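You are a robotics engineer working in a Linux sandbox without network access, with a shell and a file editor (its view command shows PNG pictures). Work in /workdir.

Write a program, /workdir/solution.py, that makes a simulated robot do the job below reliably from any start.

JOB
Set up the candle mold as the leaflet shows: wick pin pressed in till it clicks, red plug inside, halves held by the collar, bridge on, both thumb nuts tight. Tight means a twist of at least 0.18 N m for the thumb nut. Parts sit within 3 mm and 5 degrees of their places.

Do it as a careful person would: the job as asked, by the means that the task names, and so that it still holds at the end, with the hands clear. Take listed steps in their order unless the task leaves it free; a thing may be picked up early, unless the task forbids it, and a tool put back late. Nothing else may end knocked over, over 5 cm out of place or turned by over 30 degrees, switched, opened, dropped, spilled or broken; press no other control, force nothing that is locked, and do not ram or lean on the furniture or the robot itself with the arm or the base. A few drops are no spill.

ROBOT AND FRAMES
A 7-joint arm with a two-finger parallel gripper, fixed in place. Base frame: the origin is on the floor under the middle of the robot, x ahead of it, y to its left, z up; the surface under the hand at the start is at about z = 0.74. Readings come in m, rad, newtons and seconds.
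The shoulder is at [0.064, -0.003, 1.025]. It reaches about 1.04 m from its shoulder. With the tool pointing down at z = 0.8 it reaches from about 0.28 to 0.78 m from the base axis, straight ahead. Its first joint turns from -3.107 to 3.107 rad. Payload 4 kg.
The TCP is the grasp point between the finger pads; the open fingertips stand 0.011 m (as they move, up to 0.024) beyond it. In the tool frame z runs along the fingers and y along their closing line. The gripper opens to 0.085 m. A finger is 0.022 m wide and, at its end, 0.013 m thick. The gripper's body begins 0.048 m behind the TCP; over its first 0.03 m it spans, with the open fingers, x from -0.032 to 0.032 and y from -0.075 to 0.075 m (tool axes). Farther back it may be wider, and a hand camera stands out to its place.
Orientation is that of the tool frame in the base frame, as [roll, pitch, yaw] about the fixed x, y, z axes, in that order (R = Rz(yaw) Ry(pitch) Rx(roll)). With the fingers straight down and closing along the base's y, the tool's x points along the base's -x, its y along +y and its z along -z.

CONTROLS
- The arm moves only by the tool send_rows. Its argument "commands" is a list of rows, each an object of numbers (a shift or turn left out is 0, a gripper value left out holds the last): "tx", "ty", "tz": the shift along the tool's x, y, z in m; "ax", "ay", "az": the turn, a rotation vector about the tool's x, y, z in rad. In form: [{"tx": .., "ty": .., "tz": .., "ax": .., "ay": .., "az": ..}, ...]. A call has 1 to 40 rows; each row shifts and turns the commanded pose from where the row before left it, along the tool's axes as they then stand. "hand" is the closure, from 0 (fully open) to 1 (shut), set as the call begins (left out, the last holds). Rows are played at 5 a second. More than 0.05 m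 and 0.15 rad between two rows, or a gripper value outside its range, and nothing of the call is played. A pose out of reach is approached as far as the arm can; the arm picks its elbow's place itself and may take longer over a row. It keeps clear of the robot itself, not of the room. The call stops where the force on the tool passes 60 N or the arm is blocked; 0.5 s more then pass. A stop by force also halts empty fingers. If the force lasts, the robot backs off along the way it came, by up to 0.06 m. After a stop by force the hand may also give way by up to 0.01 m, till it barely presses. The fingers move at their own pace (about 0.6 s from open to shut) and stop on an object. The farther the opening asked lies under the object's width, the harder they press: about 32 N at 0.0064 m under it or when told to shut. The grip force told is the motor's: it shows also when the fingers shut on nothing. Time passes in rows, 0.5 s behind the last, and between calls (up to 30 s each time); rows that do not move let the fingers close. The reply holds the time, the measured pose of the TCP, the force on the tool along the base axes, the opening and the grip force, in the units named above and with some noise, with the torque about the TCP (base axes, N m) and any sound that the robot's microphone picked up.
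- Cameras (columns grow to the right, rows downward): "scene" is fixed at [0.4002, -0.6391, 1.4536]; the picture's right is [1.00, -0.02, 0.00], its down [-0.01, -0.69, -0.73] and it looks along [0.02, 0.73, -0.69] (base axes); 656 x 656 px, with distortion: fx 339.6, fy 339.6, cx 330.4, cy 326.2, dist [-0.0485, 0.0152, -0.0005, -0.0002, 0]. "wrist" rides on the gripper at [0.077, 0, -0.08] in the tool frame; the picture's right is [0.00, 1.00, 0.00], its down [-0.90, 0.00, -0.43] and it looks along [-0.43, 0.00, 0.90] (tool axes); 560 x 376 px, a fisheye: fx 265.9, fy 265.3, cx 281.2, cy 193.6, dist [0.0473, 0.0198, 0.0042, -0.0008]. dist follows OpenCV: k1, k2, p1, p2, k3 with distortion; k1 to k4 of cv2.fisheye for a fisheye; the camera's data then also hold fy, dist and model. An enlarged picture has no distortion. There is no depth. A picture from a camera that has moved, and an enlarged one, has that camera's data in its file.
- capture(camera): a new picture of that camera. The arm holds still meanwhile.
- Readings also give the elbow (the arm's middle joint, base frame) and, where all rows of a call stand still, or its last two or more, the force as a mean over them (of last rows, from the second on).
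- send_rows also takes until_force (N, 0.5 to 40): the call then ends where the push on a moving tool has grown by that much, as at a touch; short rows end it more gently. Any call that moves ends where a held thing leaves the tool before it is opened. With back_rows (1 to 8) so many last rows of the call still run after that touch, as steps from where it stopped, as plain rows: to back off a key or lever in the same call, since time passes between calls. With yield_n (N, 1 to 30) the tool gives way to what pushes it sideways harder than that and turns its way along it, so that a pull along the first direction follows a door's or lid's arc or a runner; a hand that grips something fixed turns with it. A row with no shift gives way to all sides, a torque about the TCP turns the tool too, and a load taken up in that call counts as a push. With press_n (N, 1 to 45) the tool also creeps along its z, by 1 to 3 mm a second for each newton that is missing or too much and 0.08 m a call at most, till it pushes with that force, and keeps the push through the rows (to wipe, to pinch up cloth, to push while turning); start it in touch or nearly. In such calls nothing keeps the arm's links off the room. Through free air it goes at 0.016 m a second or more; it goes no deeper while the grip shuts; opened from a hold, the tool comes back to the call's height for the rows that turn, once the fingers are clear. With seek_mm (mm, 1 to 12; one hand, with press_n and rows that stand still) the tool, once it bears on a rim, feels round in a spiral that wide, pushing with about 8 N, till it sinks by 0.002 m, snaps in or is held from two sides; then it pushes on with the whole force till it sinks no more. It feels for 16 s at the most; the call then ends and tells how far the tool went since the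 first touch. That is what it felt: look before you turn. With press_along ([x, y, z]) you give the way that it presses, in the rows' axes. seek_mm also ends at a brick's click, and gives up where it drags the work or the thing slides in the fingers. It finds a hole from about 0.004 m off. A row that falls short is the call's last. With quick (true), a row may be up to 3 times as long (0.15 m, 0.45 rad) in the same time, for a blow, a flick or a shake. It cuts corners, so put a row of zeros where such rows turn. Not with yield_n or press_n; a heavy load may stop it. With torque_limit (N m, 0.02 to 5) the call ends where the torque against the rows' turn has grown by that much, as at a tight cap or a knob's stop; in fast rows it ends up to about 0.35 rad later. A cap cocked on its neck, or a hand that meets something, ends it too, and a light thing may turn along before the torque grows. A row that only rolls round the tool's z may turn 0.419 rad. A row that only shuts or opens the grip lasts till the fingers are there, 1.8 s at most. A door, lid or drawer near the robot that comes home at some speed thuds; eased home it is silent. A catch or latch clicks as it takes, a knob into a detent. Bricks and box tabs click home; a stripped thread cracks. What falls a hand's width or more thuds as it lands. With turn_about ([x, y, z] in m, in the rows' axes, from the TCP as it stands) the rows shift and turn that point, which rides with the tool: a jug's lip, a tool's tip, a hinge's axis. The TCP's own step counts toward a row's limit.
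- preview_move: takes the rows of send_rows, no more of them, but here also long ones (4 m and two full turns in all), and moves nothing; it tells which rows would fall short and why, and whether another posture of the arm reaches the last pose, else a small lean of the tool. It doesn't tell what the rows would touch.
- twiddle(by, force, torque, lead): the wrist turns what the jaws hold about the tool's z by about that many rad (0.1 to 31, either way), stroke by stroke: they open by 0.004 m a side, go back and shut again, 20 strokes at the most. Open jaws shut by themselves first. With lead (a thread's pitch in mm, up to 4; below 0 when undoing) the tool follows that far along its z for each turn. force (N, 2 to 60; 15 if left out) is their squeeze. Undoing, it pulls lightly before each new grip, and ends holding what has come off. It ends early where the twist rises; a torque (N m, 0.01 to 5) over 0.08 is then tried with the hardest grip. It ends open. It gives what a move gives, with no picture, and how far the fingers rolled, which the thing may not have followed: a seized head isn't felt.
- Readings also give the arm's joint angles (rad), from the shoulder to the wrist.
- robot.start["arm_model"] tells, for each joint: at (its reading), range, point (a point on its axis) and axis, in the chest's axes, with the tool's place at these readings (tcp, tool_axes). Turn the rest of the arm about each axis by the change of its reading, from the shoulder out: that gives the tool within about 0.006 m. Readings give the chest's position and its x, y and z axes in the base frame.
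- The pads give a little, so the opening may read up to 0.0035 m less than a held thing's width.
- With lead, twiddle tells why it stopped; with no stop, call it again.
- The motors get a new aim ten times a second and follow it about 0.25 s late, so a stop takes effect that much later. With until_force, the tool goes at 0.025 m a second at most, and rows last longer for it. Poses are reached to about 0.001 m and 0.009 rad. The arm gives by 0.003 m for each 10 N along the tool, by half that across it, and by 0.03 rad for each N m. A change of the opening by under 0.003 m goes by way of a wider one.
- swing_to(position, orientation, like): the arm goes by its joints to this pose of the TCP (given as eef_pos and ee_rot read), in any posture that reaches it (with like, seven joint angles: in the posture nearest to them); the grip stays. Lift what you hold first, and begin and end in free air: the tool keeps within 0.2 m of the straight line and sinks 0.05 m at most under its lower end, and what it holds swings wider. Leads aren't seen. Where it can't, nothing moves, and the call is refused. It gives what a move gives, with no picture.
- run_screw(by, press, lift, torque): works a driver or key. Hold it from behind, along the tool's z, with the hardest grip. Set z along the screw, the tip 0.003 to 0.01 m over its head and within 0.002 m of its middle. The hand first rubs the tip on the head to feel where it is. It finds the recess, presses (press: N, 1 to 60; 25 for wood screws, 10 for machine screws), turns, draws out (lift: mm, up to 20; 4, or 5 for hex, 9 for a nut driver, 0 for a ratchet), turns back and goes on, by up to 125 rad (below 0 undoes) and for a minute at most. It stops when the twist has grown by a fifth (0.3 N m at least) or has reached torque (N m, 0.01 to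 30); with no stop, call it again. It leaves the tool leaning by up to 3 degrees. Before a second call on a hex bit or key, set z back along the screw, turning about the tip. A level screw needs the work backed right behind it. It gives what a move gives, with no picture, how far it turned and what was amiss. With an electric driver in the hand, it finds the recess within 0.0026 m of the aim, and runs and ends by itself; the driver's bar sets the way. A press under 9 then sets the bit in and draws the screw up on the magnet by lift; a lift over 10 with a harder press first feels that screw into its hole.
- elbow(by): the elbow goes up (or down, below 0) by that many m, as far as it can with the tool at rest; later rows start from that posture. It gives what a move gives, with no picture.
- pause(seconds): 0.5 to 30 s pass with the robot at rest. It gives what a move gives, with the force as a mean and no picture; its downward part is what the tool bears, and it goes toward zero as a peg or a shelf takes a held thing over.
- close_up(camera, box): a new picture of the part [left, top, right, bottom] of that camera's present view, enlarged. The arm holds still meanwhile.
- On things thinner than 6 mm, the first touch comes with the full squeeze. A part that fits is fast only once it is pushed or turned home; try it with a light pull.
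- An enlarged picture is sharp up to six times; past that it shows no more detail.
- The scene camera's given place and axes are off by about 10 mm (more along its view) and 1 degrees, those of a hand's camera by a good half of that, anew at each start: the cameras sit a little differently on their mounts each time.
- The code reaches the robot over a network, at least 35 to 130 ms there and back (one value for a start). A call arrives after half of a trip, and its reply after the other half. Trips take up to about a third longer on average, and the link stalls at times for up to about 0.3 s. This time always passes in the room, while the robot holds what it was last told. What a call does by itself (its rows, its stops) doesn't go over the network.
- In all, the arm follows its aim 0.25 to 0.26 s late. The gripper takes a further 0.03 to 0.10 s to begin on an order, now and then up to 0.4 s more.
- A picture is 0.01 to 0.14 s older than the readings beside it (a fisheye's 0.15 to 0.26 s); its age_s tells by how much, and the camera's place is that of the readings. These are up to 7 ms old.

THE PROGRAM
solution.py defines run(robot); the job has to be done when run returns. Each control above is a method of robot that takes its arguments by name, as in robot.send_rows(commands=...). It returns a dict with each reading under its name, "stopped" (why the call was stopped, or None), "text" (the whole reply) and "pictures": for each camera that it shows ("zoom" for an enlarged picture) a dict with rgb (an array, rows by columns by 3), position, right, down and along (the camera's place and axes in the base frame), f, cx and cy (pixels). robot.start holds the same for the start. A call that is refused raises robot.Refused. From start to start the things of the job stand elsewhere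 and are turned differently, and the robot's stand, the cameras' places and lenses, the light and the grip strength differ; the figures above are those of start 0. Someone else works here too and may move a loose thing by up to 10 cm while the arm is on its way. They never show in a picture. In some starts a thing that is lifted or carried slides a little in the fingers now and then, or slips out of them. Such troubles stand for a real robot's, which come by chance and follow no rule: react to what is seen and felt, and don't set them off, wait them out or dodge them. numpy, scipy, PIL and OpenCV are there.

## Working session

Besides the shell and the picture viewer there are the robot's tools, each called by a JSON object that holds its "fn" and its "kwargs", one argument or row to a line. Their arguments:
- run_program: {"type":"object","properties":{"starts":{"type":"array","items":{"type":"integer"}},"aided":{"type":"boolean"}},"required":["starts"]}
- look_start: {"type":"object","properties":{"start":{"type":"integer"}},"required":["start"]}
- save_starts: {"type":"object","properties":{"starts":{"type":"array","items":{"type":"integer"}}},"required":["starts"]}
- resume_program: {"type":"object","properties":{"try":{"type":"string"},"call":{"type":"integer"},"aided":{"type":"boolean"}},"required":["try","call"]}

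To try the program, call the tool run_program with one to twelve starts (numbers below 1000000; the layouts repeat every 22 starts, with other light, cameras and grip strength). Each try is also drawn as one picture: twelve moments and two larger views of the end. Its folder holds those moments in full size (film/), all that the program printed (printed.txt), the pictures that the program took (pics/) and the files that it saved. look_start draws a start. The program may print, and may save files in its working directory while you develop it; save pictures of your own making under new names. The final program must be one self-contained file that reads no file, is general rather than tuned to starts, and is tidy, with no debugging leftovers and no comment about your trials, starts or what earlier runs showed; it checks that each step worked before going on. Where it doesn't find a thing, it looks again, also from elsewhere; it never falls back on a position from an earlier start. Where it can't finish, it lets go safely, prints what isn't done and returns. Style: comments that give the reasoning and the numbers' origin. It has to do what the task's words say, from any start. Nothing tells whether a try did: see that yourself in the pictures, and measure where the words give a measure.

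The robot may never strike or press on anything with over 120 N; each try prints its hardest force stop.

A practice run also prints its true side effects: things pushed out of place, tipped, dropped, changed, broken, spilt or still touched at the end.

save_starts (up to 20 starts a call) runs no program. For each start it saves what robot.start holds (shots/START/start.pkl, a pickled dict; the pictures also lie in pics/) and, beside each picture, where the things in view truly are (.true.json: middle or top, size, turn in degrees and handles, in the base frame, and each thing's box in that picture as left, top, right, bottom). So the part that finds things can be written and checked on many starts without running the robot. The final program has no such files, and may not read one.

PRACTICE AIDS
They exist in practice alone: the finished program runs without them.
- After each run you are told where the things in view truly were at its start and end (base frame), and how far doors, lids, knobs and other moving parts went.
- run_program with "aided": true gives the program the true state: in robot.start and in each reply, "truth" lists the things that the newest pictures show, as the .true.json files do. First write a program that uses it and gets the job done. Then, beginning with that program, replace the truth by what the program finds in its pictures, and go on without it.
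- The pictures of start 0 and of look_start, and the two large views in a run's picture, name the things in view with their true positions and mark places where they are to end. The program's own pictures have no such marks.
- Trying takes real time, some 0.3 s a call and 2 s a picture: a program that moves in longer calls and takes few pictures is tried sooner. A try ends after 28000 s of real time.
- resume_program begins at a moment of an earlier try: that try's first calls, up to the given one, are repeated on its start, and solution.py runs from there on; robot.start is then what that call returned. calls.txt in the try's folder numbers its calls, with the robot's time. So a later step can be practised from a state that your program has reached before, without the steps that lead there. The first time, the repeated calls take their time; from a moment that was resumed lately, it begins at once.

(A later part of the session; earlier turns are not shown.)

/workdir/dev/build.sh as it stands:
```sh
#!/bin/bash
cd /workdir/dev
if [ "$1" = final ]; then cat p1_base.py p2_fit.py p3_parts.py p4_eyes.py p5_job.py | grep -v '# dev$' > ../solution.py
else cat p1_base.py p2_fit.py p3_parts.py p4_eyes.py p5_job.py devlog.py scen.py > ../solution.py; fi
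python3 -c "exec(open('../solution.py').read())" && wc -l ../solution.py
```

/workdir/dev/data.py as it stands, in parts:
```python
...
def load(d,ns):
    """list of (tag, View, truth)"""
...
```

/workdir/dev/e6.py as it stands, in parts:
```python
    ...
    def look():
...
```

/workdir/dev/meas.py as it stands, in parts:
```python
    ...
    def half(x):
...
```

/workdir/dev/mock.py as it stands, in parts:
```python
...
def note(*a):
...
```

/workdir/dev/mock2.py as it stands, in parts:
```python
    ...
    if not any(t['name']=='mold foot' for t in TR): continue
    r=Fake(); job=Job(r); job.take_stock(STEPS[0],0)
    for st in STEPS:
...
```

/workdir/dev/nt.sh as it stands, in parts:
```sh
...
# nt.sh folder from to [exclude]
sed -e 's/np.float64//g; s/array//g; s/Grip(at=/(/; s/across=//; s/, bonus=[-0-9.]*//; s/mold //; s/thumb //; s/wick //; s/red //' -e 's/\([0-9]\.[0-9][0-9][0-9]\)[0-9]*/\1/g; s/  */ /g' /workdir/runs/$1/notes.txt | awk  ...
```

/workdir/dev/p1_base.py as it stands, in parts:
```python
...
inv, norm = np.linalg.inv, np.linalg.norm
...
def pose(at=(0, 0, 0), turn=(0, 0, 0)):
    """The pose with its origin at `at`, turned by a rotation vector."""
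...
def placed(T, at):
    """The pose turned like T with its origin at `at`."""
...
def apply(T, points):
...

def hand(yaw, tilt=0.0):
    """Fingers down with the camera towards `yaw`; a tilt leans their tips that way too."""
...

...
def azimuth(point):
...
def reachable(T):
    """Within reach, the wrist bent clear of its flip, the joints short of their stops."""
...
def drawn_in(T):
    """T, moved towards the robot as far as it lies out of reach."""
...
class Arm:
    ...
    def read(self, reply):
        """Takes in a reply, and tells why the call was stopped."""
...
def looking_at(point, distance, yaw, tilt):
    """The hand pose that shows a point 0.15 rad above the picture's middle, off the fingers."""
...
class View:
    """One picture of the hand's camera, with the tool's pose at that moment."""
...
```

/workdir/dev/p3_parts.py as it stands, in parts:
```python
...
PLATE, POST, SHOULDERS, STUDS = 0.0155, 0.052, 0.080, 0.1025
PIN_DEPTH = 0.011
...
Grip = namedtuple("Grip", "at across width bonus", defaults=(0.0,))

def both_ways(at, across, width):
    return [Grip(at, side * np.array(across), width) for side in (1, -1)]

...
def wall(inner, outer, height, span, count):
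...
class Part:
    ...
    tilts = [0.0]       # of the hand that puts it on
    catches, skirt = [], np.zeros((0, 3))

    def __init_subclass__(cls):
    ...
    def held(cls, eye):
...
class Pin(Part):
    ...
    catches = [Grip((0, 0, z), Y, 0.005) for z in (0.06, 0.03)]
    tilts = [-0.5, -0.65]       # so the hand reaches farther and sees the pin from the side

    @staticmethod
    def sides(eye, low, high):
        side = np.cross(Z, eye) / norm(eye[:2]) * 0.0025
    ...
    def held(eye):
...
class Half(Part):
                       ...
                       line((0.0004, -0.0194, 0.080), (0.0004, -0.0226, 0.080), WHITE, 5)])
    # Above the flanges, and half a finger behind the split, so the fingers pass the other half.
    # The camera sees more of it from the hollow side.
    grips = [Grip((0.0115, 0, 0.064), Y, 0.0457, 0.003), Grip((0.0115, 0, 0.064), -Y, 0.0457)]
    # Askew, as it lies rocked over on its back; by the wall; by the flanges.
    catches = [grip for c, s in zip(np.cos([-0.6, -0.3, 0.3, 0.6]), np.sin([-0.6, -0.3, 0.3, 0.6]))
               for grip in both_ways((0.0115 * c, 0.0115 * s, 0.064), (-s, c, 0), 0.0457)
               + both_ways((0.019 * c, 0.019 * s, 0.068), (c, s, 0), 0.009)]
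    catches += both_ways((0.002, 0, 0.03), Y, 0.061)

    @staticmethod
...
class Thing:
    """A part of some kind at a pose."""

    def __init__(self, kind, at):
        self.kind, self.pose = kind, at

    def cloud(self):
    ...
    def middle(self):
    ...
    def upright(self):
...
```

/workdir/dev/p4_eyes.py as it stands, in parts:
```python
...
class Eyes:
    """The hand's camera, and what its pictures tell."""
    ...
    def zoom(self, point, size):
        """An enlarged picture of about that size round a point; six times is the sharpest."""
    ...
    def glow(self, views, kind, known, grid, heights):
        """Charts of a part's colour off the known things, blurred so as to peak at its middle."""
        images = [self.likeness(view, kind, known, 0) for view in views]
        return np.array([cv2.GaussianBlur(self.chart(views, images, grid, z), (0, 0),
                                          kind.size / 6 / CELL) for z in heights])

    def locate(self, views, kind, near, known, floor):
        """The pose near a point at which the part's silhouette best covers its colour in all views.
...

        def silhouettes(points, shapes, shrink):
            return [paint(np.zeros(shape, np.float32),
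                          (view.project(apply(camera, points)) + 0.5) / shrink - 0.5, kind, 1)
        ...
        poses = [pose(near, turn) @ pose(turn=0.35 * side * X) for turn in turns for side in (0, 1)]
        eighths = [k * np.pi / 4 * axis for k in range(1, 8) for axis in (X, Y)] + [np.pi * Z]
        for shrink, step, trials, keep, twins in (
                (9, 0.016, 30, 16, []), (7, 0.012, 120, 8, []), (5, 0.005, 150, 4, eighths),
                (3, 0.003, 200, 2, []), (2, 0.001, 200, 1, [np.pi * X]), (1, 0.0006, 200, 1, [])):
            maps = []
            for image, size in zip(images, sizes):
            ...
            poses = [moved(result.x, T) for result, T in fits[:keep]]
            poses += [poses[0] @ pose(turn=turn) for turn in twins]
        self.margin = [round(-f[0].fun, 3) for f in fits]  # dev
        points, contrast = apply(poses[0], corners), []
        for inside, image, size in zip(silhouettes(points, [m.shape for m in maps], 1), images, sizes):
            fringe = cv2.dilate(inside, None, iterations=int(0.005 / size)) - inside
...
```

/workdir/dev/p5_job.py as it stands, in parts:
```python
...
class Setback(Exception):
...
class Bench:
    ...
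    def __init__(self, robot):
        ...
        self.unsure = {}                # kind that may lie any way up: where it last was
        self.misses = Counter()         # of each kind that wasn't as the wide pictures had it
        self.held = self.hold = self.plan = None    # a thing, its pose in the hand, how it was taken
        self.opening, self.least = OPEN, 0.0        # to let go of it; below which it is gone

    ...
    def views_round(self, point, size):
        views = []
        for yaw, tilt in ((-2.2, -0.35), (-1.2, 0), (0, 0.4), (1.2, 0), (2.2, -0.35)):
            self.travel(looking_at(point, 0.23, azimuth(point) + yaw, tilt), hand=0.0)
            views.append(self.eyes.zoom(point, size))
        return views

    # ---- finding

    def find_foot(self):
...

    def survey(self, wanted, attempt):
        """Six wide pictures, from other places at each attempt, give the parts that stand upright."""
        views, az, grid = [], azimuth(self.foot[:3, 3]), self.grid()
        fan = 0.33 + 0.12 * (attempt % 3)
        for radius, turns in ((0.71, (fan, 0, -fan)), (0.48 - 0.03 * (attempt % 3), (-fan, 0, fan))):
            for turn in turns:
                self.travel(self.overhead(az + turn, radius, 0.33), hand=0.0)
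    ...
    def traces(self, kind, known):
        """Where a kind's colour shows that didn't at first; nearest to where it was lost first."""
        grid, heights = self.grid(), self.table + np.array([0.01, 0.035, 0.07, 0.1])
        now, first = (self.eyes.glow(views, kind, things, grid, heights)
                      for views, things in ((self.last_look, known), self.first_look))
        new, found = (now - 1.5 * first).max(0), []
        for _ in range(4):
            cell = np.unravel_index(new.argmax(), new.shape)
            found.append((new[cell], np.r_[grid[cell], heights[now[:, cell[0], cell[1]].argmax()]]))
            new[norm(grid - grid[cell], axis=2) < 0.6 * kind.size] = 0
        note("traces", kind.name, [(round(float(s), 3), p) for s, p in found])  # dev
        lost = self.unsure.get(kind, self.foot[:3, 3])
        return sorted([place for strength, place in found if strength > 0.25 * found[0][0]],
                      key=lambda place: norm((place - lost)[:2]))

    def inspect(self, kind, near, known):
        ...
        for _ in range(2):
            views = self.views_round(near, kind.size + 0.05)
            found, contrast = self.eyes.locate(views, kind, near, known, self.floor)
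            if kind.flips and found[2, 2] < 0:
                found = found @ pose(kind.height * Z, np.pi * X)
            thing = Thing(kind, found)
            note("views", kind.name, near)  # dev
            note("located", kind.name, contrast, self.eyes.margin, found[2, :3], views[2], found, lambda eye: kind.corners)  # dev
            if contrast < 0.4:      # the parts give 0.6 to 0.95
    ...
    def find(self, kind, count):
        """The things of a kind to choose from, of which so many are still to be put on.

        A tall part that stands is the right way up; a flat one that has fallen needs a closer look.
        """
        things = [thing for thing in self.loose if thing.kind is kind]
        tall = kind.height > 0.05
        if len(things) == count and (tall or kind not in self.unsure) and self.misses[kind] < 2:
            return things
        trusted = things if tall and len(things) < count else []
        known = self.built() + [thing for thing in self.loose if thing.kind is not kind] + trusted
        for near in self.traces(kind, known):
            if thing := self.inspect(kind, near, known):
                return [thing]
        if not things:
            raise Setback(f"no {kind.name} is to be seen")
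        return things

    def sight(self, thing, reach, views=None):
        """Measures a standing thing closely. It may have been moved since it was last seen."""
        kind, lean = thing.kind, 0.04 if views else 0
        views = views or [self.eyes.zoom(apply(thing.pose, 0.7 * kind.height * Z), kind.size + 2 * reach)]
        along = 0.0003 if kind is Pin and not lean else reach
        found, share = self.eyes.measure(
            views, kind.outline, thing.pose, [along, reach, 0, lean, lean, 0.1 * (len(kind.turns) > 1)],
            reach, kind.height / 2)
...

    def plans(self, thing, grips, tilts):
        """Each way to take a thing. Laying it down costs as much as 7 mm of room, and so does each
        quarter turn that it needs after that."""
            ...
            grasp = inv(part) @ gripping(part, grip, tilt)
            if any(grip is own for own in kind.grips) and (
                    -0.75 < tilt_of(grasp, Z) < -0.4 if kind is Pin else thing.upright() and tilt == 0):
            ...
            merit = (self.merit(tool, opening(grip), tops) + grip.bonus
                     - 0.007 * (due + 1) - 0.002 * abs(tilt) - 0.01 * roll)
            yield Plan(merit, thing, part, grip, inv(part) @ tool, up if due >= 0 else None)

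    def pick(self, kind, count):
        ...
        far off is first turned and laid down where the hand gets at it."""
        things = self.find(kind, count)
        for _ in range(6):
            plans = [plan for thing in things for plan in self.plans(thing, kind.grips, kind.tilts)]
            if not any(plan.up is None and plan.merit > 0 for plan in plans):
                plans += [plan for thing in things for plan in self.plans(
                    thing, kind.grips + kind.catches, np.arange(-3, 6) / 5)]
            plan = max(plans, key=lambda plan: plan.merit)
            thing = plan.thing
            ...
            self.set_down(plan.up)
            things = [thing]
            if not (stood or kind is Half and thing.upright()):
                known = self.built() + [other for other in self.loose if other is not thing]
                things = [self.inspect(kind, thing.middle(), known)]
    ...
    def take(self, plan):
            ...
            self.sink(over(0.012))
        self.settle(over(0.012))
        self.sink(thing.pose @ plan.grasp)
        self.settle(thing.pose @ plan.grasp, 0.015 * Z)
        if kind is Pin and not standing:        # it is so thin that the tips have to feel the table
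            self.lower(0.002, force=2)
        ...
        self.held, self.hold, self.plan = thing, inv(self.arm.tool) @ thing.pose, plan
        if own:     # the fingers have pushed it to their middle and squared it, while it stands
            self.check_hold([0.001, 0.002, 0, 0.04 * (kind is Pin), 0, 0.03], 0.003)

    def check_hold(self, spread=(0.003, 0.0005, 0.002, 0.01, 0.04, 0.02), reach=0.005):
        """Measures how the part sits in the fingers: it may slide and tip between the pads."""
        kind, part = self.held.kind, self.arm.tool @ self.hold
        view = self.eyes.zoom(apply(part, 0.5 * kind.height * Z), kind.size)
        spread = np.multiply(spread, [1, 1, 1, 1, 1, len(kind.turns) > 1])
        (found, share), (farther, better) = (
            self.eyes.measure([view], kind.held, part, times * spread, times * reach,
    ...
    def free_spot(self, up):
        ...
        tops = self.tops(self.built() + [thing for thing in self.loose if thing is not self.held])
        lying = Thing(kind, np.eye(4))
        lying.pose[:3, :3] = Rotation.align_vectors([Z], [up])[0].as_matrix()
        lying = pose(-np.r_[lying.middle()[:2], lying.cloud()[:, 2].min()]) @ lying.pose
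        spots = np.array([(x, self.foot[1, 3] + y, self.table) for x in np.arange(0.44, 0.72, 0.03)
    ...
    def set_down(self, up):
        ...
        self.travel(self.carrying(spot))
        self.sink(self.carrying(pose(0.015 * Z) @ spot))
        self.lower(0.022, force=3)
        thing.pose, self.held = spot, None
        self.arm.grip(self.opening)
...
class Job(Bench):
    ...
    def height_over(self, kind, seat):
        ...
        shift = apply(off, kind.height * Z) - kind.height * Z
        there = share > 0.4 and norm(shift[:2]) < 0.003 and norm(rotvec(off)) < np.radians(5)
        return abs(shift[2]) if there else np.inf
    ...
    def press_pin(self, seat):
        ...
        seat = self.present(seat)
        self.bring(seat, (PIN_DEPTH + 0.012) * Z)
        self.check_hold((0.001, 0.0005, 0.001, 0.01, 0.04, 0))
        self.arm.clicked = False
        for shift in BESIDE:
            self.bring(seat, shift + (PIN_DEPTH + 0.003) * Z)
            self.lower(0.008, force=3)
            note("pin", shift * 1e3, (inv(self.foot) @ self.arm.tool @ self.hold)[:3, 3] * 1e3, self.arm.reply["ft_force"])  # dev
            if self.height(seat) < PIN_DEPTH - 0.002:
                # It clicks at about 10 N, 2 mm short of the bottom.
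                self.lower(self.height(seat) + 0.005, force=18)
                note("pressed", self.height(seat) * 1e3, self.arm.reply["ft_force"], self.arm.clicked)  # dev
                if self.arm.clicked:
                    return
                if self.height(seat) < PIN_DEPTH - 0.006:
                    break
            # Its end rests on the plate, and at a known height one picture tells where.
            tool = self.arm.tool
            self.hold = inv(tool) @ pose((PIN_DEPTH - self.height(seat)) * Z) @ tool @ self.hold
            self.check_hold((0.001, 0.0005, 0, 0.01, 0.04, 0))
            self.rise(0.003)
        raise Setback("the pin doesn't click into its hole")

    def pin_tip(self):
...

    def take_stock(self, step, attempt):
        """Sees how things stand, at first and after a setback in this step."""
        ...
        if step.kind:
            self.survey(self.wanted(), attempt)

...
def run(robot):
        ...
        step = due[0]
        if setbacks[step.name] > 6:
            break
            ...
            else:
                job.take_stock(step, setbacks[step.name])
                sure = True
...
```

```bash
cd /workdir/dev && mkdir -p v2 && cp p*.py v2/ && python3 - <<'E'
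def sub(f,pairs):
    s=open(f).read()
    for a,b in pairs:
        assert s.count(a)==1,(f,a,s.count(a))
        s=s.replace(a,b)
    open(f,'w').write(s)
sub('p3_parts.py',[
("""    catches, skirt = [], np.zeros((0, 3))
""","""    play = np.array([0.003, 0.0005, 0.002, 0.01, 0.04, 0.02])    # its shifts and turns in the hand
    catches, last_grips, skirt = [], None, np.zeros((0, 3))
"""),
("""    tilts = [-0.5, -0.65]       # so the hand reaches farther and sees the pin from the side
""","""    tilts = [-0.5, -0.65]       # so the hand reaches farther and sees the pin from the side
    # A picture can't tell a slide along the pin from a swing of its end; a touch tells the slide.
    play = np.array([0, 0.0005, 0, 0.02, 0.03, 0])
"""),
("""    # Above the flanges, and half a finger behind the split, so the fingers pass the other half.
    # The camera sees more of it from the hollow side.
    grips = [Grip((0.0115, 0, 0.064), Y, 0.0457, 0.003), Grip((0.0115, 0, 0.064), -Y, 0.0457)]
    # Askew, as it lies rocked over on its back; by the wall; by the flanges.
    catches = [grip for c, s in zip(np.cos([-0.6, -0.3, 0.3, 0.6]), np.sin([-0.6, -0.3, 0.3, 0.6]))
               for grip in both_ways((0.0115 * c, 0.0115 * s, 0.064), (-s, c, 0), 0.0457)
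               + both_ways((0.019 * c, 0.019 * s, 0.068), (c, s, 0), 0.009)]
    catches += both_ways((0.002, 0, 0.03), Y, 0.061)
""","""    # Above the flanges; the camera sees more of it from the hollow side. The last is held half a
    # finger behind the split, so that the fingers pass the one in place.
    grips, last_grips = ([Grip((x, 0, 0.064), Y, 0.0457, 0.003), Grip((x, 0, 0.064), -Y, 0.0457)]
                         for x in (0.003, 0.0115))
    # By the flanges; askew, as it lies rocked over on its back; by the wall.
    catches = both_ways((0.002, 0, 0.03), Y, 0.061) + grips
    catches += [grip for a in (-0.6, -0.3, 0.3, 0.6) for grip in both_ways(
        (0.004, 0.011 * np.sin(a), 0.064), (-np.sin(a), np.cos(a), 0), 0.044, -0.003 * abs(a))]
    catches += [grip for a in np.linspace(-0.9, 0.9, 7) for grip in both_ways(
        (0.019 * np.cos(a), 0.019 * np.sin(a), 0.068), (np.cos(a), np.sin(a), 0), 0.009)]
"""),
("""def both_ways(at, across, width):
    return [Grip(at, side * np.array(across), width) for side in (1, -1)]""",
"""def both_ways(at, across, width, bonus=0.0):
    return [Grip(at, side * np.array(across), width, bonus) for side in (1, -1)]"""),
])
sub('p4_eyes.py',[
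("""        images = [self.likeness(view, kind, known, 0) for view in views]
""","""        images = [self.likeness(view, kind, known, 0) for view in views]
        if kind is Pin:     # 4 pixels wide: drop what is wider, and widen it so the views overlap
            images = [cv2.dilate(cv2.morphologyEx(image, cv2.MORPH_TOPHAT, np.ones((7, 7))), None)
                      for image in images]
"""),
("""        eighths = [k * np.pi / 4 * axis for k in range(1, 8) for axis in (X, Y)] + [np.pi * Z]
        for shrink, step, trials, keep, twins in (
                (9, 0.016, 30, 16, []), (7, 0.012, 120, 8, []), (5, 0.005, 150, 4, eighths),
                (3, 0.003, 200, 2, []), (2, 0.001, 200, 1, [np.pi * X]), (1, 0.0006, 200, 1, [])):
""","""        eighths = [k * np.pi / 4 * axis for k in range(1, 8) for axis in (X, Y)] + [np.pi * Z]
        for shrink, step, trials, keep, twins in (
                (9, 0.016, 30, 16, []), (7, 0.012, 120, 8, []), (5, 0.005, 150, 4, eighths),
                (3, 0.003, 200, 3, []), (2, 0.001, 200, 1, [np.pi * X]), (1, 0.0006, 200, 1, [])):
"""),
("""            poses += [poses[0] @ pose(turn=turn) for turn in twins]
""","""            poses += [poses[0] @ pose(turn=turn) for turn in twins]
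            if twins:
                poses += [laid(poses[0], up) for up in (X, Y, Z, -X, -Y, -Z)]
"""),
("""        def silhouettes(points, shapes, shrink):
""","""        def laid(T, up):
            \"\"\"T, turned the shortest way till its direction `up` points upward, and let down.\"\"\"
            T = placed(upending(T[:3, :3] @ up) @ T, T[:3, 3])
            points = apply(T, corners)
            return pose((floor(points) - points[:, 2]).max() * Z) @ T

        def silhouettes(points, shapes, shrink):
"""),
])
sub('p1_base.py',[
("""def hand(yaw, tilt=0.0):""","""def upending(direction):
    \"\"\"The shortest turn that makes a direction point upward.\"\"\"
    return pose(turn=Rotation.align_vectors([Z], [direction])[0].as_rotvec())


def hand(yaw, tilt=0.0):""")])
sub('p5_job.py',[
("""        self.misses = Counter()         # of each kind that wasn't as the wide pictures had it
""","""        self.misses = Counter()         # of each kind that wasn't as the wide pictures had it
        self.tried = []                 # the grasps that were tried since a part last came away
"""),
("""        views = []
        for yaw, tilt in ((-2.2, -0.35), (-1.2, 0), (0, 0.4), (1.2, 0), (2.2, -0.35)):
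            self.travel(looking_at(point, 0.23, azimuth(point) + yaw, tilt), hand=0.0)
            views.append(self.eyes.zoom(point, size))
        return views
""","""        views = []
        for yaw, tilt in ((-2.2, -0.35), (-1.2, 0), (0, 0.4), (1.2, 0), (2.2, -0.35)):
            tool = looking_at(point, 0.23, azimuth(point) + yaw, tilt)
            if reachable(drawn_in(self.aloft(tool))):
                self.travel(tool, hand=0.0)
                views.append(self.eyes.zoom(point, size))
        return views
"""),
("""    def survey(self, wanted, attempt):
        \"\"\"Six wide pictures, from other places at each attempt, give the parts that stand upright.\"\"\"
        views, az, grid = [], azimuth(self.foot[:3, 3]), self.grid()
        fan = 0.33 + 0.12 * (attempt % 3)
        for radius, turns in ((0.71, (fan, 0, -fan)), (0.48 - 0.03 * (attempt % 3), (-fan, 0, fan))):
""","""    def survey(self, wanted):
        \"\"\"Six wide pictures, from other places after each miss, give the parts that stand upright.\"\"\"
        views, az, grid = [], azimuth(self.foot[:3, 3]), self.grid()
        attempt = sum(self.misses[kind] for kind in wanted) % 3
        fan = 0.33 + 0.12 * attempt
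        for radius, turns in ((0.71, (fan, 0, -fan)), (0.48 - 0.03 * attempt, (-fan, 0, fan))):
"""),
("""        \"\"\"Where a kind's colour shows that didn't at first; nearest to where it was lost first.\"\"\"
""","""        \"\"\"Where a kind's colour shows that didn't at first. Few parts fall more than 0.1 m away.\"\"\"
"""),
("""        new, found = (now - 1.5 * first).max(0), []
        for _ in range(4):
            cell = np.unravel_index(new.argmax(), new.shape)
            found.append((new[cell], np.r_[grid[cell], heights[now[:, cell[0], cell[1]].argmax()]]))
            new[norm(grid - grid[cell], axis=2) < 0.6 * kind.size] = 0
        note("traces", kind.name, [(round(float(s), 3), p) for s, p in found])  # dev
        lost = self.unsure.get(kind, self.foot[:3, 3])
        return sorted([place for strength, place in found if strength > 0.25 * found[0][0]],
                      key=lambda place: norm((place - lost)[:2]))
""","""        places = [self.foot[:3, 3], self.unsure.get(kind, self.foot[:3, 3])]
        places += [thing.middle() for thing in self.first_look[1] if thing.kind is kind]
        away = np.min([norm(grid - place[:2], axis=2) for place in places], 0)
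        new = (now - 1.5 * first).max(0) / (1 + (away / 0.1)**2)
        for _ in range(5):
            cell = np.unravel_index(new.argmax(), new.shape)
            note("traces", kind.name, new[cell], grid[cell])  # dev
            yield np.r_[grid[cell], heights[now[:, cell[0], cell[1]].argmax()]]
            new[norm(grid - grid[cell], axis=2) < 0.5 * kind.size] = 0
"""),
("""            views = self.views_round(near, kind.size + 0.05)
            found, contrast""","""            views = self.views_round(near, kind.size + 0.05)
            if len(views) < 3:
                return None
            found, contrast"""),
("""            thing = Thing(kind, found)
""","""            thing = Thing(kind, found, inspected=True)
"""),
("""views[2], found, lambda eye: kind.corners)  # dev""","""views[len(views) // 2], found, lambda eye: kind.corners)  # dev"""),
("""        \"\"\"The things of a kind to choose from, of which so many are still to be put on.

        A tall part that stands is the right way up; a flat one that has fallen needs a closer look.
        \"\"\"
        things = [thing for thing in self.loose if thing.kind is kind]
        tall = kind.height > 0.05
        if len(things) == count and (tall or kind not in self.unsure) and self.misses[kind] < 2:
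            return things
        trusted = things if tall and len(things) < count else []
        known = self.built() + [thing for thing in self.loose if thing.kind is not kind] + trusted
        for near in self.traces(kind, known):
            if thing := self.inspect(kind, near, known):
                return [thing]
        if not things:
            raise Setback(f"no {kind.name} is to be seen")
        return things
""","""        \"\"\"The things of a kind to choose from, of which so many are still to be put on.

        A tall part that stands is the right way up; a flat one that has fallen needs a closer look.
        \"\"\"
        def of_kind():
            return [thing for thing in self.loose if thing.kind is kind]

        trust = (kind.height > 0.05 or kind not in self.unsure) and self.misses[kind] % 3 < 2
        sure = [thing for thing in of_kind() if trust or thing.inspected]
        others = self.built() + [thing for thing in self.loose if thing.kind is not kind]
        if len(sure) < count:
            for near in self.traces(kind, others + sure):
                if thing := self.inspect(kind, near, others + sure):
                    sure.append(thing)
                if len(sure) == count:
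                    self.loose = [thing for thing in self.loose if thing.kind is not kind] + sure
                    break
        if not of_kind():
            self.misses[kind] += 1
            raise Setback(f"no {kind.name} is to be seen")
        # One that has fallen onto the foot is in the other's way.
        on_foot = [thing for thing in sure if (self.floor(thing.cloud()) > self.table).any()]
        return on_foot or sure or of_kind()
"""),
("""    def plans(self, thing, grips, tilts):
""","""    def plans(self, thing, own, grips, tilts):
"""),
("""            if any(grip is own for own in kind.grips) and (""","""            if any(grip is each for each in own) and ("""),
("""                     - 0.007 * (due + 1) - 0.002 * abs(tilt) - 0.01 * roll)
""","""                     - 0.007 * (due + 1) - 0.002 * abs(tilt) - 0.01 * roll
                     - 0.005 * sum(norm((tool - other) * [1, 1, 1, 20]) < 0.4 for other in self.tried))
"""),
("""        things = self.find(kind, count)
        for _ in range(6):
            plans = [plan for thing in things for plan in self.plans(thing, kind.grips, kind.tilts)]
            if not any(plan.up is None and plan.merit > 0 for plan in plans):
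                plans += [plan for thing in things for plan in self.plans(
                    thing, kind.grips + kind.catches, np.arange(-3, 6) / 5)]
""","""        things, own = self.find(kind, count), count == 1 and kind.last_grips or kind.grips
        for _ in range(6):
            plans = [plan for thing in things for plan in self.plans(thing, own, own, kind.tilts)]
            if not any(plan.up is None and plan.merit > 0 for plan in plans):
                plans += [plan for thing in things for plan in self.plans(
                    thing, own, kind.grips + kind.catches, np.arange(-3, 6) / 5)]
"""),
("""            things = [thing]
            if not (stood or kind is Half and thing.upright()):
""","""            things = [thing]
            if not stood:
"""),
("""        self.settle(over(0.012))
        self.sink(thing.pose @ plan.grasp)
""","""        self.settle(over(0.012))
        self.tried.append(thing.pose @ plan.grasp)
        self.sink(thing.pose @ plan.grasp)
"""),
("""        if own:     # the fingers have pushed it to their middle and squared it, while it stands
            self.check_hold([0.001, 0.002, 0, 0.04 * (kind is Pin), 0, 0.03], 0.003)

    def check_hold(self, spread=(0.003, 0.0005, 0.002, 0.01, 0.04, 0.02), reach=0.005):
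        \"\"\"Measures how the part sits in the fingers: it may slide and tip between the pads.\"\"\"
        kind, part = self.held.kind, self.arm.tool @ self.hold
        view = self.eyes.zoom(apply(part, 0.5 * kind.height * Z), kind.size)
        spread = np.multiply(spread, [1, 1, 1, 1, 1, len(kind.turns) > 1])
""","""        self.tried = []
        if own and kind is not Pin:     # the fingers have centred and squared it, while it stands
            self.check_hold([0.001, 0.002, 0, 0, 0, 0.03], 0.003)

    def check_hold(self, spread=None, reach=0.005):
        \"\"\"Measures how the part sits in the fingers: it may slide and tip between the pads.\"\"\"
        kind, part = self.held.kind, self.arm.tool @ self.hold
        view = self.eyes.zoom(apply(part, 0.5 * kind.height * Z), kind.size)
        spread = np.multiply(spread or kind.play, [1, 1, 1, 1, 1, len(kind.turns) > 1])
"""),
("""        lying = Thing(kind, np.eye(4))
        lying.pose[:3, :3] = Rotation.align_vectors([Z], [up])[0].as_matrix()
""","""        lying = Thing(kind, upending(up))
"""),
("""        self.sink(self.carrying(pose(0.015 * Z) @ spot))
        self.lower(0.022, force=3)
""","""        # A part that has swung in the fingers touches down sooner or later than it should.
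        self.lower((self.arm.tool - self.carrying(spot))[2, 3] + 0.025, force=3)
"""),
("""        self.bring(seat, (PIN_DEPTH + 0.012) * Z)
        self.check_hold((0.001, 0.0005, 0.001, 0.01, 0.04, 0))
        self.arm.clicked = False
        for shift in BESIDE:
            self.bring(seat, shift + (PIN_DEPTH + 0.003) * Z)
            self.lower(0.008, force=3)
            note("pin", shift * 1e3, (inv(self.foot) @ self.arm.tool @ self.hold)[:3, 3] * 1e3, self.arm.reply["ft_force"])  # dev
            if self.height(seat) < PIN_DEPTH - 0.002:
                # It clicks at about 10 N, 2 mm short of the bottom.
                self.lower(self.height(seat) + 0.005, force=18)
                note("pressed", self.height(seat) * 1e3, self.arm.reply["ft_force"], self.arm.clicked)  # dev
                if self.arm.clicked:
                    return
                if self.height(seat) < PIN_DEPTH - 0.006:
                    break
            # Its end rests on the plate, and at a known height one picture tells where.
            tool = self.arm.tool
            self.hold = inv(tool) @ pose((PIN_DEPTH - self.height(seat)) * Z) @ tool @ self.hold
            self.check_hold((0.001, 0.0005, 0, 0.01, 0.04, 0))
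            self.rise(0.003)
        raise Setback("the pin doesn't click into its hole")
""","""        self.bring(seat, 0.009 * seat[:3, 1] + (PIN_DEPTH + 0.025) * Z)
        self.lower(0.045, force=2)
        self.arm.clicked = False
        for shift in BESIDE:
            # Its end rests on the plate beside the hole; at a known height a picture tells where.
            tool = self.arm.tool
            self.hold = inv(tool) @ pose((PIN_DEPTH - self.height(seat)) * Z) @ tool @ self.hold
            self.check_hold()
            self.rise(0.004)
            self.bring(seat, shift + (PIN_DEPTH + 0.004) * Z)
            self.lower(0.01, force=2)
            note("pin", shift * 1e3, (inv(self.foot) @ self.arm.tool @ self.hold)[:3, 3] * 1e3, self.arm.reply["ft_force"])  # dev
            if self.height(seat) < PIN_DEPTH - 0.002:
                # It clicks at about 10 N, 2 mm short of the bottom.
                self.lower(self.height(seat) + 0.006, force=18)
                note("pressed", self.height(seat) * 1e3, self.arm.reply["ft_force"], self.arm.clicked)  # dev
                if self.arm.clicked:
                    return
                break
        raise Setback("the pin doesn't click into its hole")
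"""),
("there = share > 0.4 and","there = share > 0.3 and"),
("def take_stock(self, step, attempt):","def take_stock(self, step):"),
("self.survey(self.wanted(), attempt)","self.survey(self.wanted())"),
("job.take_stock(step, setbacks[step.name])","job.take_stock(step)"),
("setbacks[step.name] > 6","setbacks[step.name] > 12"),
])
sub('p3_parts.py',[("""    def __init__(self, kind, at):
        self.kind, self.pose = kind, at
""","""    def __init__(self, kind, at, inspected=False):
        self.kind, self.pose, self.inspected = kind, at, inspected
""")])
E
sed -i 's/job.take_stock(STEPS\[0\],0)/job.take_stock(STEPS[0])/' mock2.py; ./build.sh; python3 mock.py 1 2 4 7 2>&1 | cut -c1-250; cat f3.py
```

```text
1613 ../solution.py
1 The mold is set up.
   t=476 wick pin m=5.7 r=0.855 tilt=-0.50 w=5 | mold half m=2.8 r=0.820 tilt=0.40 w=46 up=[0. 0. 1.] | bridge m=7.5 r=0.673 tilt=0.00 w=20
2 The mold is set up.
   t=472 wick pin m=6.0 r=0.793 tilt=-0.50 w=5 | mold half m=2.4 r=0.748 tilt=-0.20 w=46 up=[0. 0. 1.] | bridge m=7.3 r=0.686 tilt=0.00 w=20
4 The mold is set up.
   t=473 wick pin m=5.9 r=0.829 tilt=-0.50 w=5 | mold half m=-5.4 r=0.870 tilt=0.80 w=44 up=[0. 0. 1.] | bridge m=7.4 r=0.714 tilt=0.00 w=20
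7 The mold is set up.
   t=437 wick pin m=6.1 r=0.766 tilt=-0.50 w=5 | mold half m=7.4 r=0.662 tilt=0.00 w=46 | bridge m=7.5 r=0.603 tilt=0.00 w=20
from drops import *
import sys,time
def note(*a): pass
for f in('p1_base','p2_fit','p3_parts','p4_eyes'): exec(open(f+'.py').read())
ns=globals()
NM={'red plug':('mold plug',Plug),'collar':('mold collar',Collar),'bridge':('wick bridge',Bridge),'thumb nut':('thumb nut',Nut),'wick pin':('wick pin',Pin),'mold half':('mold half',Half)}
K={a:b for a,b in NM.values()}
def centre_of(kind): return kind.height/2*Z+0.0115*X*(kind is Half)
def setup(c):
    L=c['L']; N=pickle.load(open(c['dir']+'/notes.pkl','rb'))
    views=[view(L,i,ns) for i in c['idx']]
    truth=sum([L[i][2]['truth'] for i in c['idx']],[])
    ft=[t for i in range(c['n']) for t in L[i][2].get('truth',[]) if t['name']=='mold foot'][-1]
    foot=pose((*ft['centre'][:2],0.7555),np.radians(ft['yaw']+90)*Z)
    e=Eyes.__new__(Eyes); e.calibrate([view(L,i,ns) for i in c['calib']],foot)
    txt=open(c['dir']+'/notes.txt').read(); middle=np.array(re.search(r'\[%d t=\d+\] views [a-z ]+ \[(.*)\]'%c['n'],txt)[1].split(),float)
    nm,kind=NM[c['name']]
    tr=min([t for t in truth if t['name']==nm],key=lambda t:norm(t['centre']-middle))
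    known=[Thing(Foot,foot)]
    for t in {str(np.round(t['centre'],2)):t for t in truth}.values():
        if t['name'] in K and norm(np.subtract(t['centre'],tr['centre']))>0.004 and t['tilt']<5:
            k=K[t['name']]; known.append(Thing(k,pose(t['centre'],np.radians(t['yaw'])*Z)@pose(-centre_of(k))))
    return e,views,kind,middle,tr,foot,known
if __name__=='__main__':
    C=cases(); ims=[]; rng=np.random.default_rng(1); out={}
    for k in (list(map(int,sys.argv[1:])) or [k for k in range(len(C)) if k not in(4,5,12,16,23,26,28,3)]):
        c=C[k]; e,views,kind,middle,tr,foot,known=setup(c); ifoot=inv(foot)
        floor=lambda at:0.74+PLATE*(abs(apply(ifoot,at)[:,:2])<(0.05,0.075)).all(1)
        t0=time.time(); T,s=e.locate(views,kind,middle+rng.normal(0,0.005,3),known,floor); out[k]=(kind.name,T,foot)
        print(k,kind.name,'q %.2f'%s,e.margin,'err',((apply(T,centre_of(kind))-tr['centre'])*1e3).round(1),'tilt %.0f/%d'%(np.degrees(np.arccos(T[2,2])),tr['tilt']),T[:3,2].round(2),'up',T[2,:3].round(2),'%.1fs'%(time.time()-t0),flush=True)
        for j in(0,2):
            im=views[j].raw.copy()
            m=paint(np.zeros(im.shape[:2],np.uint8),e.pixels(views[j],apply(T,kind.corners)),kind,1)
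            im[cv2.dilate(m,np.ones((5,5),np.uint8))>m]=(0,255,0)
            ims.append(im)
    mont(ims,8,size=190)
```

```bash
cd /workdir/dev && sed -i 's/    catches = both_ways((0.002, 0, 0.03), Y, 0.061) + grips/    catches = both_ways((0.002, 0, 0.03), Y, 0.061)/' p3_parts.py && cat drops.py | head -30 && cat > tr1.py <<'E'
import sys,re,pickle,glob,time
import numpy as np
np.set_printoptions(precision=3,suppress=True,linewidth=200)
TR=[]
def note(*a):
    if a[0]=='traces': TR.append(a[2:])
for f in('p1_base','p2_fit','p3_parts','p4_eyes','p5_job'): exec(open(f+'.py').read())
K={'mold plug':Plug,'mold half':Half,'mold collar':Collar,'wick bridge':Bridge,'thumb nut':Nut,'wick pin':Pin}
KN={k.name:k for k in K.values()}
def centre_of(kind): return kind.height/2*Z+0.0115*X*(kind is Half)
def vw(L,i):
    r=L[i][2]; p=dict(list(r['pictures'].values())[0]); p['rgb']=cv2.imdecode(p['rgb'],1)
    j=i
    while 'eef_pos' not in L[j][2]: j-=1
    r=L[j][2]; return View(p,pose(r['eef_pos'],Rotation.from_euler('xyz',r['ee_rot']).as_rotvec()))
def things(L,idx):
    tr={(t['name'],*np.round(t['centre'],2)):t for i in idx for t in L[i][2]['truth']}.values()
    return [(t,Thing(K[t['name']],pose(t['centre'],np.radians(t['yaw'])*Z)@pose(-centre_of(K[t['name']])))) for t in tr if t['name'] in K]
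def setup(d):
    L=pickle.load(open(d+'/log.pkl','rb')); txt=open(d+'/notes.txt').read()
    nc=int(re.search(r'\[(\d+) t=\d+\] calib',txt)[1])
    ft=[t for l in L for t in l[2].get('truth',[]) if t['name']=='mold foot'][0]
    j=Bench.__new__(Bench); e=j.eyes=Eyes.__new__(Eyes)
    j.foot,_=e.calibrate([vw(L,i) for i in range(nc+1) if L[i][0]=='close_up'],pose((*ft['centre'][:2],0.7555),np.radians(ft['yaw']+90)*Z)); j.table=j.foot[2,3]-PLATE
    return L,txt,nc,j
if __name__=='__main__':
  for d in sys.argv[1:]:
    d='/workdir/runs/'+d; L,txt,nc,j=setup(d)
    caps=[i for i in range(nc,len(L)) if L[i][0]=='capture']
    j.first_look=([vw(L,i) for i in caps[:6]],[Thing(Foot,j.foot)]+[t for _,t in things(L,caps[:6])])
    seen=set()
    for m in re.finditer(r'\[(\d+) t=\d+\] traces ([a-z ]+) [\[\d]',txt):
        idx=[i for i in caps if i<=int(m[1])][-6:]; kind=KN[m[2]]
        if idx[0] in seen: continue
        seen.add(idx[0])
        th=things(L,idx); fallen=[t for t,x in th if x.kind is kind and (t['tilt']>4 or kind.height<.05)]
        known=[Thing(Foot,j.foot)]+[x for t,x in th if not any(t is f for f in fallen)]
        lost=[i for i in range(idx[0]) if 'eef_pos' in L[i][2] and L[i][2]['gripper_width']<.002]
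        j.unsure={kind:np.array(L[lost[-1]][2]['eef_pos'])} if lost else {}
        j.last_look=[vw(L,i) for i in idx]; TR.clear(); t0=time.time(); P=list(j.traces(kind,known))
        print(d[-7:],m[1],kind.name,' '.join('%.3f%s'%(s,'*' if any(norm(p[:2]-f['centre'][:2])<.05 for f in fallen) else '') for (s,_),p in zip(TR,P)),'n=%d'%len(fallen),'%.1fs'%(time.time()-t0),flush=True)
E
python3 tr1.py 024_start70 024_start71 024_start72 024_start73
```

```text
import pickle,glob,cv2,re,numpy as np,json
from scipy.spatial.transform import Rotation
from mont import mont
np.set_printoptions(precision=3,suppress=True,linewidth=220)
def cases(pattern='/workdir/runs/020_*'):
    out=[]
    for d in sorted(glob.glob(pattern)):
        L=pickle.load(open(d+'/log.pkl','rb')); txt=open(d+'/notes.txt').read()
        m=re.search(r'\[(\d+) t=\d+\] calib',txt); calib=[i for i in range(int(m[1])+1) if L[i][0]=='close_up'][-5:]
        for m in re.finditer(r'\[(\d+) t=\d+\] views ([a-z ]+) \[(.*)\]',txt):
            n=int(m[1]); idx=[i for i in range(n+1) if L[i][0]=='close_up'][-5:]
            out.append(dict(dir=d,L=L,n=n,name=m[2],idx=idx,calib=calib))
    return out
def raw(L,i): return cv2.imdecode(list(L[i][2]['pictures'].values())[0]['rgb'],1)
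def view(L,i,ns):
    for j in range(i,-1,-1):
        r=L[j][2]
        if 'eef_pos' in r: T=ns['pose'](r['eef_pos'],Rotation.from_euler('xyz',r['ee_rot']).as_rotvec()); break
    p=dict(list(L[i][2]['pictures'].values())[0]); p['rgb']=cv2.imdecode(p['rgb'],1)
    v=ns['View'](p,T); v.raw=p['rgb']; return v
if __name__=='__main__':
    C=cases(); print(len(C), [(k,c['dir'][-2:],c['name']) for k,c in enumerate(C)])
    import sys
    ims=[]
    for c in C[int(sys.argv[1]):int(sys.argv[2])]:
        ims+=[raw(c['L'],c['idx'][k]) for k in (0,2,4)]
    print(ims[0].shape)
    mont(ims,6,size=250)
start70 67 wick pin 0.019* 0.018 0.010 0.003 0.003 n=1 2.0s
start70 112 wick pin 0.021* 0.018 0.009* 0.003 0.003 n=1 1.8s
start70 148 wick pin 0.016* 0.009 0.002 0.002 0.001 n=1 1.7s
start70 387 mold half 0.473* 0.364 0.247 0.226 0.140 n=1 1.8s
start70 458 mold half 0.634* 0.152 0.099 0.076 0.075 n=1 1.8s
start70 506 mold half 0.668* 0.400 0.252 0.153 0.110 n=1 1.7s
start70 569 mold half 0.688* 0.369 0.232 0.174 0.136 n=1 1.8s
start70 633 mold half 0.377* 0.105* 0.064 0.058 0.042 n=2 1.7s
start70 708 mold half 0.402 0.150 0.117 0.112* 0.067 n=1 1.7s
start70 883 mold half 0.359 0.350* 0.216 0.137 0.082 n=1 1.9s
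start70 923 mold half 0.305* 0.057 0.045 0.040 0.032 n=1 1.7s
start70 966 mold half 0.412 0.232* 0.150 0.136 0.092 n=1 1.8s
start70 1018 mold half 0.364 0.343* 0.223 0.137 0.081 n=1 1.8s
start70 1058 mold half 0.305* 0.059 0.044 0.043 0.037 n=1 1.7s
start71 325 thumb nut 0.599* 0.569* 0.198* 0.171 0.164 n=2 1.4s
start72 127 wick pin 0.017* 0.015 0.007 0.004 0.002 n=1 1.5s
start72 183 wick pin 0.030* 0.003 0.003 0.003 0.001 n=1 1.4s
start73 144 red plug 0.696* 0.141* 0.081* 0.080 0.055* n=1 1.7s
start73 233 mold half 0.582* 0.164 0.102 0.068 0.062 n=1 1.4s
start73 454 bridge 0.142* 0.018 0.014 0.012 0.010 n=1 1.4s
```

```bash
cd /workdir/dev && ./build.sh && python3 f3.py | sed 's/np.float64//g' | cut -c1-130
```

```text
1613 ../solution.py
0 bridge q 0.67 [(0.726), (0.724), (0.721), (0.614), (0.606), (0.576), (-0.259), (-0.286)] err [-0.3  0.5 -0.1] tilt 170/10 [ 0.04
1 thumb nut q 0.90 [(0.689), (0.689), (0.689), (0.688), (0.688), (0.684), (0.573), (0.472)] err [-0.1  0.4  0.7] tilt 91/90 [ 0.99
2 mold half q 0.84 [(1.295), (1.295), (1.107), (1.107), (0.955), (0.572), (0.395), (0.374)] err [-0.4  0.5  2.2] tilt 91/90 [-0.8 
6 mold half q 0.84 [(1.21), (1.21), (0.99), (0.937), (0.868), (0.743), (0.626), (0.354)] err [0.4 1.1 1.8] tilt 90/90 [-0.6   0.8 
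7 bridge q 0.74 [(0.651), (0.651), (0.65), (0.493), (0.489), (-0.41), (-0.418), (-0.427)] err [-0.4  0.6  0.4] tilt 89/90 [0.34 0.
8 thumb nut q 0.84 [(0.935), (0.935), (0.837), (0.837), (0.837), (0.777), (0.656), (0.619)] err [ 0.4 -0.5  1. ] tilt 178/180 [ 0.
9 thumb nut q 0.90 [(0.808), (0.807), (0.807), (0.807), (0.806), (0.716), (0.675), (0.67)] err [-0.4  0.6  0.2] tilt 91/90 [ 0.12 
10 wick pin q 0.69 [(7.0), (2.0)] err [ 0.4  1.3 -1.5] tilt 99/99 [-0.21  0.96 -0.16] up [-0.98  0.08 -0.16] 4.0s
11 mold half q 0.70 [(0.589), (0.572), (0.491), (0.485), (0.407), (0.405), (0.403), (0.283)] err [-0.9 -0.3 -0.1] tilt 44/44 [ 0.1
13 collar q 0.89 [(0.645), (0.644), (0.644), (0.644), (0.039), (0.027), (-0.054), (-0.058)] err [-0.1  0.3 -0. ] tilt 1/180 [-0.01
14 bridge q 0.67 [(0.847), (0.846), (0.845), (0.844), (0.817), (0.804), (-0.037), (-0.042)] err [ 0.1  0.4 -0.2] tilt 170/10 [-0.0
15 thumb nut q 0.92 [(0.932), (0.932), (0.932), (0.931), (0.897), (0.897), (0.874), (0.766)] err [ 0.4 -0.4 -0.4] tilt 43/45 [-0.4
17 collar q 0.58 [(0.455), (0.455), (0.454), (0.453), (0.441), (0.42), (0.317), (0.098)] err [-0.1 -0.3 -0.6] tilt 40/42 [ 0.2  -0
18 thumb nut q 0.84 [(1.014), (1.014), (1.012), (0.901), (0.901), (0.838), (0.831), (0.678)] err [-0.3  0.5  0.9] tilt 178/180 [ 0
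19 thumb nut q 0.88 [(1.026), (0.983), (0.978), (0.972), (0.97), (0.969), (0.968), (0.96)] err [-0.5  0.4  0.2] tilt 43/45 [ 0.61 
20 wick pin q 0.82 [(6.0), (2.0)] err [ 0.1 -0.1 -0.1] tilt 90/90 [-0.65 -0.76  0.  ] up [-0.31 -0.95  0.  ] 3.7s
21 red plug q 0.95 [(1.22), (1.22), (1.22), (1.218), (0.976), (0.967), (0.943), (0.878)] err [0.2 0.1 0. ] tilt 178/0 [ 0.03 -0.  
22 mold half q 0.87 [(1.274), (1.266), (1.161), (1.128), (1.072), (0.929), (0.758), (0.401)] err [-0.1 -0.7  1.3] tilt 90/90 [-0.9
24 thumb nut q 0.90 [(0.856), (0.856), (0.856), (0.856), (0.856), (0.75), (0.68), (0.665)] err [-0.  -0.3  0.8] tilt 90/90 [-0.42 
25 thumb nut q 0.84 [(0.868), (0.868), (0.775), (0.775), (0.763), (0.745), (0.59), (0.555)] err [-0.   0.3  0.3] tilt 179/180 [ 0.
27 bridge q 0.69 [(1.136), (1.136), (1.101), (1.097), (1.005), (0.963), (0.016), (-0.02)] err [-0.1  0.8 -0.7] tilt 41/40 [ 0.59 -
```

{"fn": "run_program", "kwargs": {
  "starts": [70,72,74,75],
  "aided": true
}}

```text
start 70: the program ran to its end; ended at 1074 s after 615 calls; force stops 0; side effects: none; picture: runs/025_start70/film.png
truly, at the start (base frame, m): mold plug middle [0.625, 0.286, 0.749], turned 128.0 degrees; mold half middle [0.861, 0.322, 0.78], turned -104.0 degrees; mold half middle [0.636, 0.146, 0.78], turned 152.0 degrees; mold collar middle [0.562, 0.003, 0.749], turned -15.0 degrees; wick bridge middle [0.763, -0.125, 0.746], turned -1.0 degrees; wick pin middle [0.809, 0.356, 0.804], turned 180.0 degrees; thumb nut middle [0.6, -0.083, 0.748], turned 32.0 degrees; thumb nut middle [0.601, -0.173, 0.748], turned -80.0 degrees; mold foot middle [0.74, 0.12, 0.799], turned -90.0 degrees
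truly, at the end (base frame, m): mold half middle [0.739, 0.109, 0.796], turned -91.0 degrees; mold half middle [0.74, 0.132, 0.796], turned 90.0 degrees; mold collar middle [0.74, 0.12, 0.813], turned -45.0 degrees; wick bridge middle [0.74, 0.12, 0.842], turned 90.0 degrees; wick pin middle [0.74, 0.119, 0.803], turned -108.0 degrees; thumb nut middle [0.74, 0.172, 0.862], turned 24.0 degrees; thumb nut middle [0.74, 0.068, 0.862], turned 4.0 degrees; mold foot middle [0.74, 0.12, 0.799], turned -90.0 degrees; clay wheel bead middle [0.68, -0.285, 0.748], turned -70.0 degrees
press the pin in: the wick pin slipped out of the fingers
press the pin in: the pin doesn't click into its hole
press the pin in: the pin doesn't click into its hole
press the pin in: the pin doesn't click into its hole
lay the bridge on: the bridge slipped out of the fingers
start the first nut: the thumb nut slipped out of the fingers
start the first nut: the thumb nut slipped out of the fingers
The mold is set up.

start 72: the program ran to its end; ended at 1291 s after 787 calls; force stops 0; side effects: none; picture: runs/025_start72/film.png
truly, at the start (base frame, m): mold plug middle [0.597, 0.23, 0.749], turned 171.0 degrees; mold half middle [0.472, 0.075, 0.78], turned -29.0 degrees; mold half middle [0.494, -0.029, 0.78], turned -172.0 degrees; mold collar middle [0.531, -0.119, 0.749], turned 102.0 degrees; wick bridge middle [0.72, -0.164, 0.746], turned 47.0 degrees; wick pin middle [0.708, 0.256, 0.804], turned -180.0 degrees; thumb nut middle [0.628, -0.14, 0.748], turned 121.0 degrees; thumb nut middle [0.582, -0.248, 0.748], turned 151.0 degrees
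truly, at the end (base frame, m): mold plug middle [0.64, 0.02, 0.765], turned 153.0 degrees; mold half middle [0.639, 0.032, 0.796], turned 92.0 degrees; mold half middle [0.64, 0.009, 0.796], turned -88.0 degrees; mold collar middle [0.64, 0.02, 0.813], turned 83.0 degrees; wick bridge middle [0.64, 0.02, 0.842], turned 90.0 degrees; wick pin middle [0.64, 0.02, 0.803], turned 140.0 degrees; thumb nut middle [0.64, -0.032, 0.862], turned 106.0 degrees; thumb nut middle [0.64, 0.072, 0.862], turned 151.0 degrees; mold foot middle [0.64, 0.02, 0.799], turned -90.0 degrees; clay wheel bead middle [0.58, -0.385, 0.748], turned -70.0 degrees
put the plug on: the red plug slipped out of the fingers
stand the first half: the mold half slipped out of the fingers
stand the first half: something is in the way
stand the first half: the mold half has rolled away
stand the first half: the mold half slipped out of the fingers
stand the first half: the mold half slipped out of the fingers
stand the second half: the mold half has rolled away
slide the collar on: the collar slipped out of the fingers
lay the bridge on: the bridge slipped out of the fingers
The mold is set up.

start 74: the program ran to its end; ended at 969 s after 582 calls; force stops 0; side effects: none; picture: runs/025_start74/film.png
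truly, at the start (base frame, m): mold plug middle [0.574, 0.143, 0.749], turned -25.0 degrees; mold half middle [0.615, 0.381, 0.78], turned 138.0 degrees; mold half middle [0.529, 0.265, 0.78], turned -57.0 degrees; mold collar middle [0.576, 0.021, 0.749], turned 29.0 degrees; wick bridge middle [0.672, -0.09, 0.746], turned 159.0 degrees; wick pin middle [0.758, 0.306, 0.804], turned 180.0 degrees; thumb nut middle [0.507, -0.065, 0.748], turned -14.0 degrees; thumb nut middle [0.574, -0.104, 0.748], turned 174.0 degrees
truly, at the end (base frame, m): mold plug middle [0.69, 0.07, 0.765], turned -126.0 degrees; mold half middle [0.69, 0.082, 0.796], turned 90.0 degrees; mold half middle [0.69, 0.059, 0.796], turned -90.0 degrees; mold collar middle [0.691, 0.07, 0.813], turned -1.0 degrees; wick bridge middle [0.69, 0.07, 0.842], turned 90.0 degrees; wick pin middle [0.69, 0.07, 0.803], turned -148.0 degrees; thumb nut middle [0.69, 0.018, 0.862], turned 60.0 degrees; thumb nut middle [0.69, 0.122, 0.862], turned 157.0 degrees; mold foot middle [0.69, 0.07, 0.799], turned -90.0 degrees; clay wheel bead middle [0.63, -0.335, 0.748], turned -70.0 degrees
press the pin in: the wick pin slipped out of the fingers
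stand the first half: the mold half slipped out of the fingers
stand the second half: the mold half has rolled away
start the first nut: the thumb nut slipped out of the fingers
The mold is set up.

start 75: the program ran to its end; ended at 690 s after 440 calls; force stops 0; side effects: none; picture: runs/025_start75/film.png
truly, at the start (base frame, m): mold plug middle [0.554, 0.361, 0.749], turned -60.0 degrees; mold half middle [0.615, 0.448, 0.78], turned 77.0 degrees; mold half middle [0.632, 0.366, 0.78], turned -143.0 degrees; mold collar middle [0.585, 0.12, 0.749], turned -78.0 degrees; wick bridge middle [0.726, 0.013, 0.746], turned 117.0 degrees; wick pin middle [0.759, 0.456, 0.804], turned 180.0 degrees; thumb nut middle [0.548, -0.07, 0.748], turned -64.0 degrees; thumb nut middle [0.696, -0.103, 0.748], turned -56.0 degrees; clay wheel bead middle [0.63, -0.185, 0.748], turned -70.0 degrees; clay ball bead middle [0.63, -0.27, 0.755], turned -70.0 degrees; clay bowl bead middle [0.72, -0.185, 0.751], turned -70.0 degrees; clay barrel bead middle [0.71, -0.27, 0.749], turned -70.0 degrees; clay bird middle [0.785, -0.23, 0.763], turned -90.0 degrees; totem foot middle [0.68, -0.4, 0.761], turned -90.0 degrees
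truly, at the end (base frame, m): mold plug middle [0.689, 0.22, 0.765], turned -118.0 degrees; mold half middle [0.69, 0.209, 0.796], turned -90.0 degrees; mold half middle [0.69, 0.232, 0.796], turned 90.0 degrees; mold collar middle [0.689, 0.221, 0.813], turned -88.0 degrees; wick bridge middle [0.689, 0.219, 0.842], turned 90.0 degrees; wick pin middle [0.69, 0.219, 0.803], turned -22.0 degrees; thumb nut middle [0.69, 0.272, 0.862], turned -43.0 degrees; thumb nut middle [0.69, 0.168, 0.862], turned -44.0 degrees; mold foot middle [0.69, 0.22, 0.799], turned -90.0 degrees; clay wheel bead middle [0.63, -0.185, 0.748], turned -70.0 degrees; clay bowl bead middle [0.72, -0.185, 0.751], turned -70.0 degrees
press the pin in: the wick pin slipped out of the fingers
put the plug on: the red plug slipped out of the fingers
start the first nut: the thumb nut slipped out of the fingers
The mold is set up.
```

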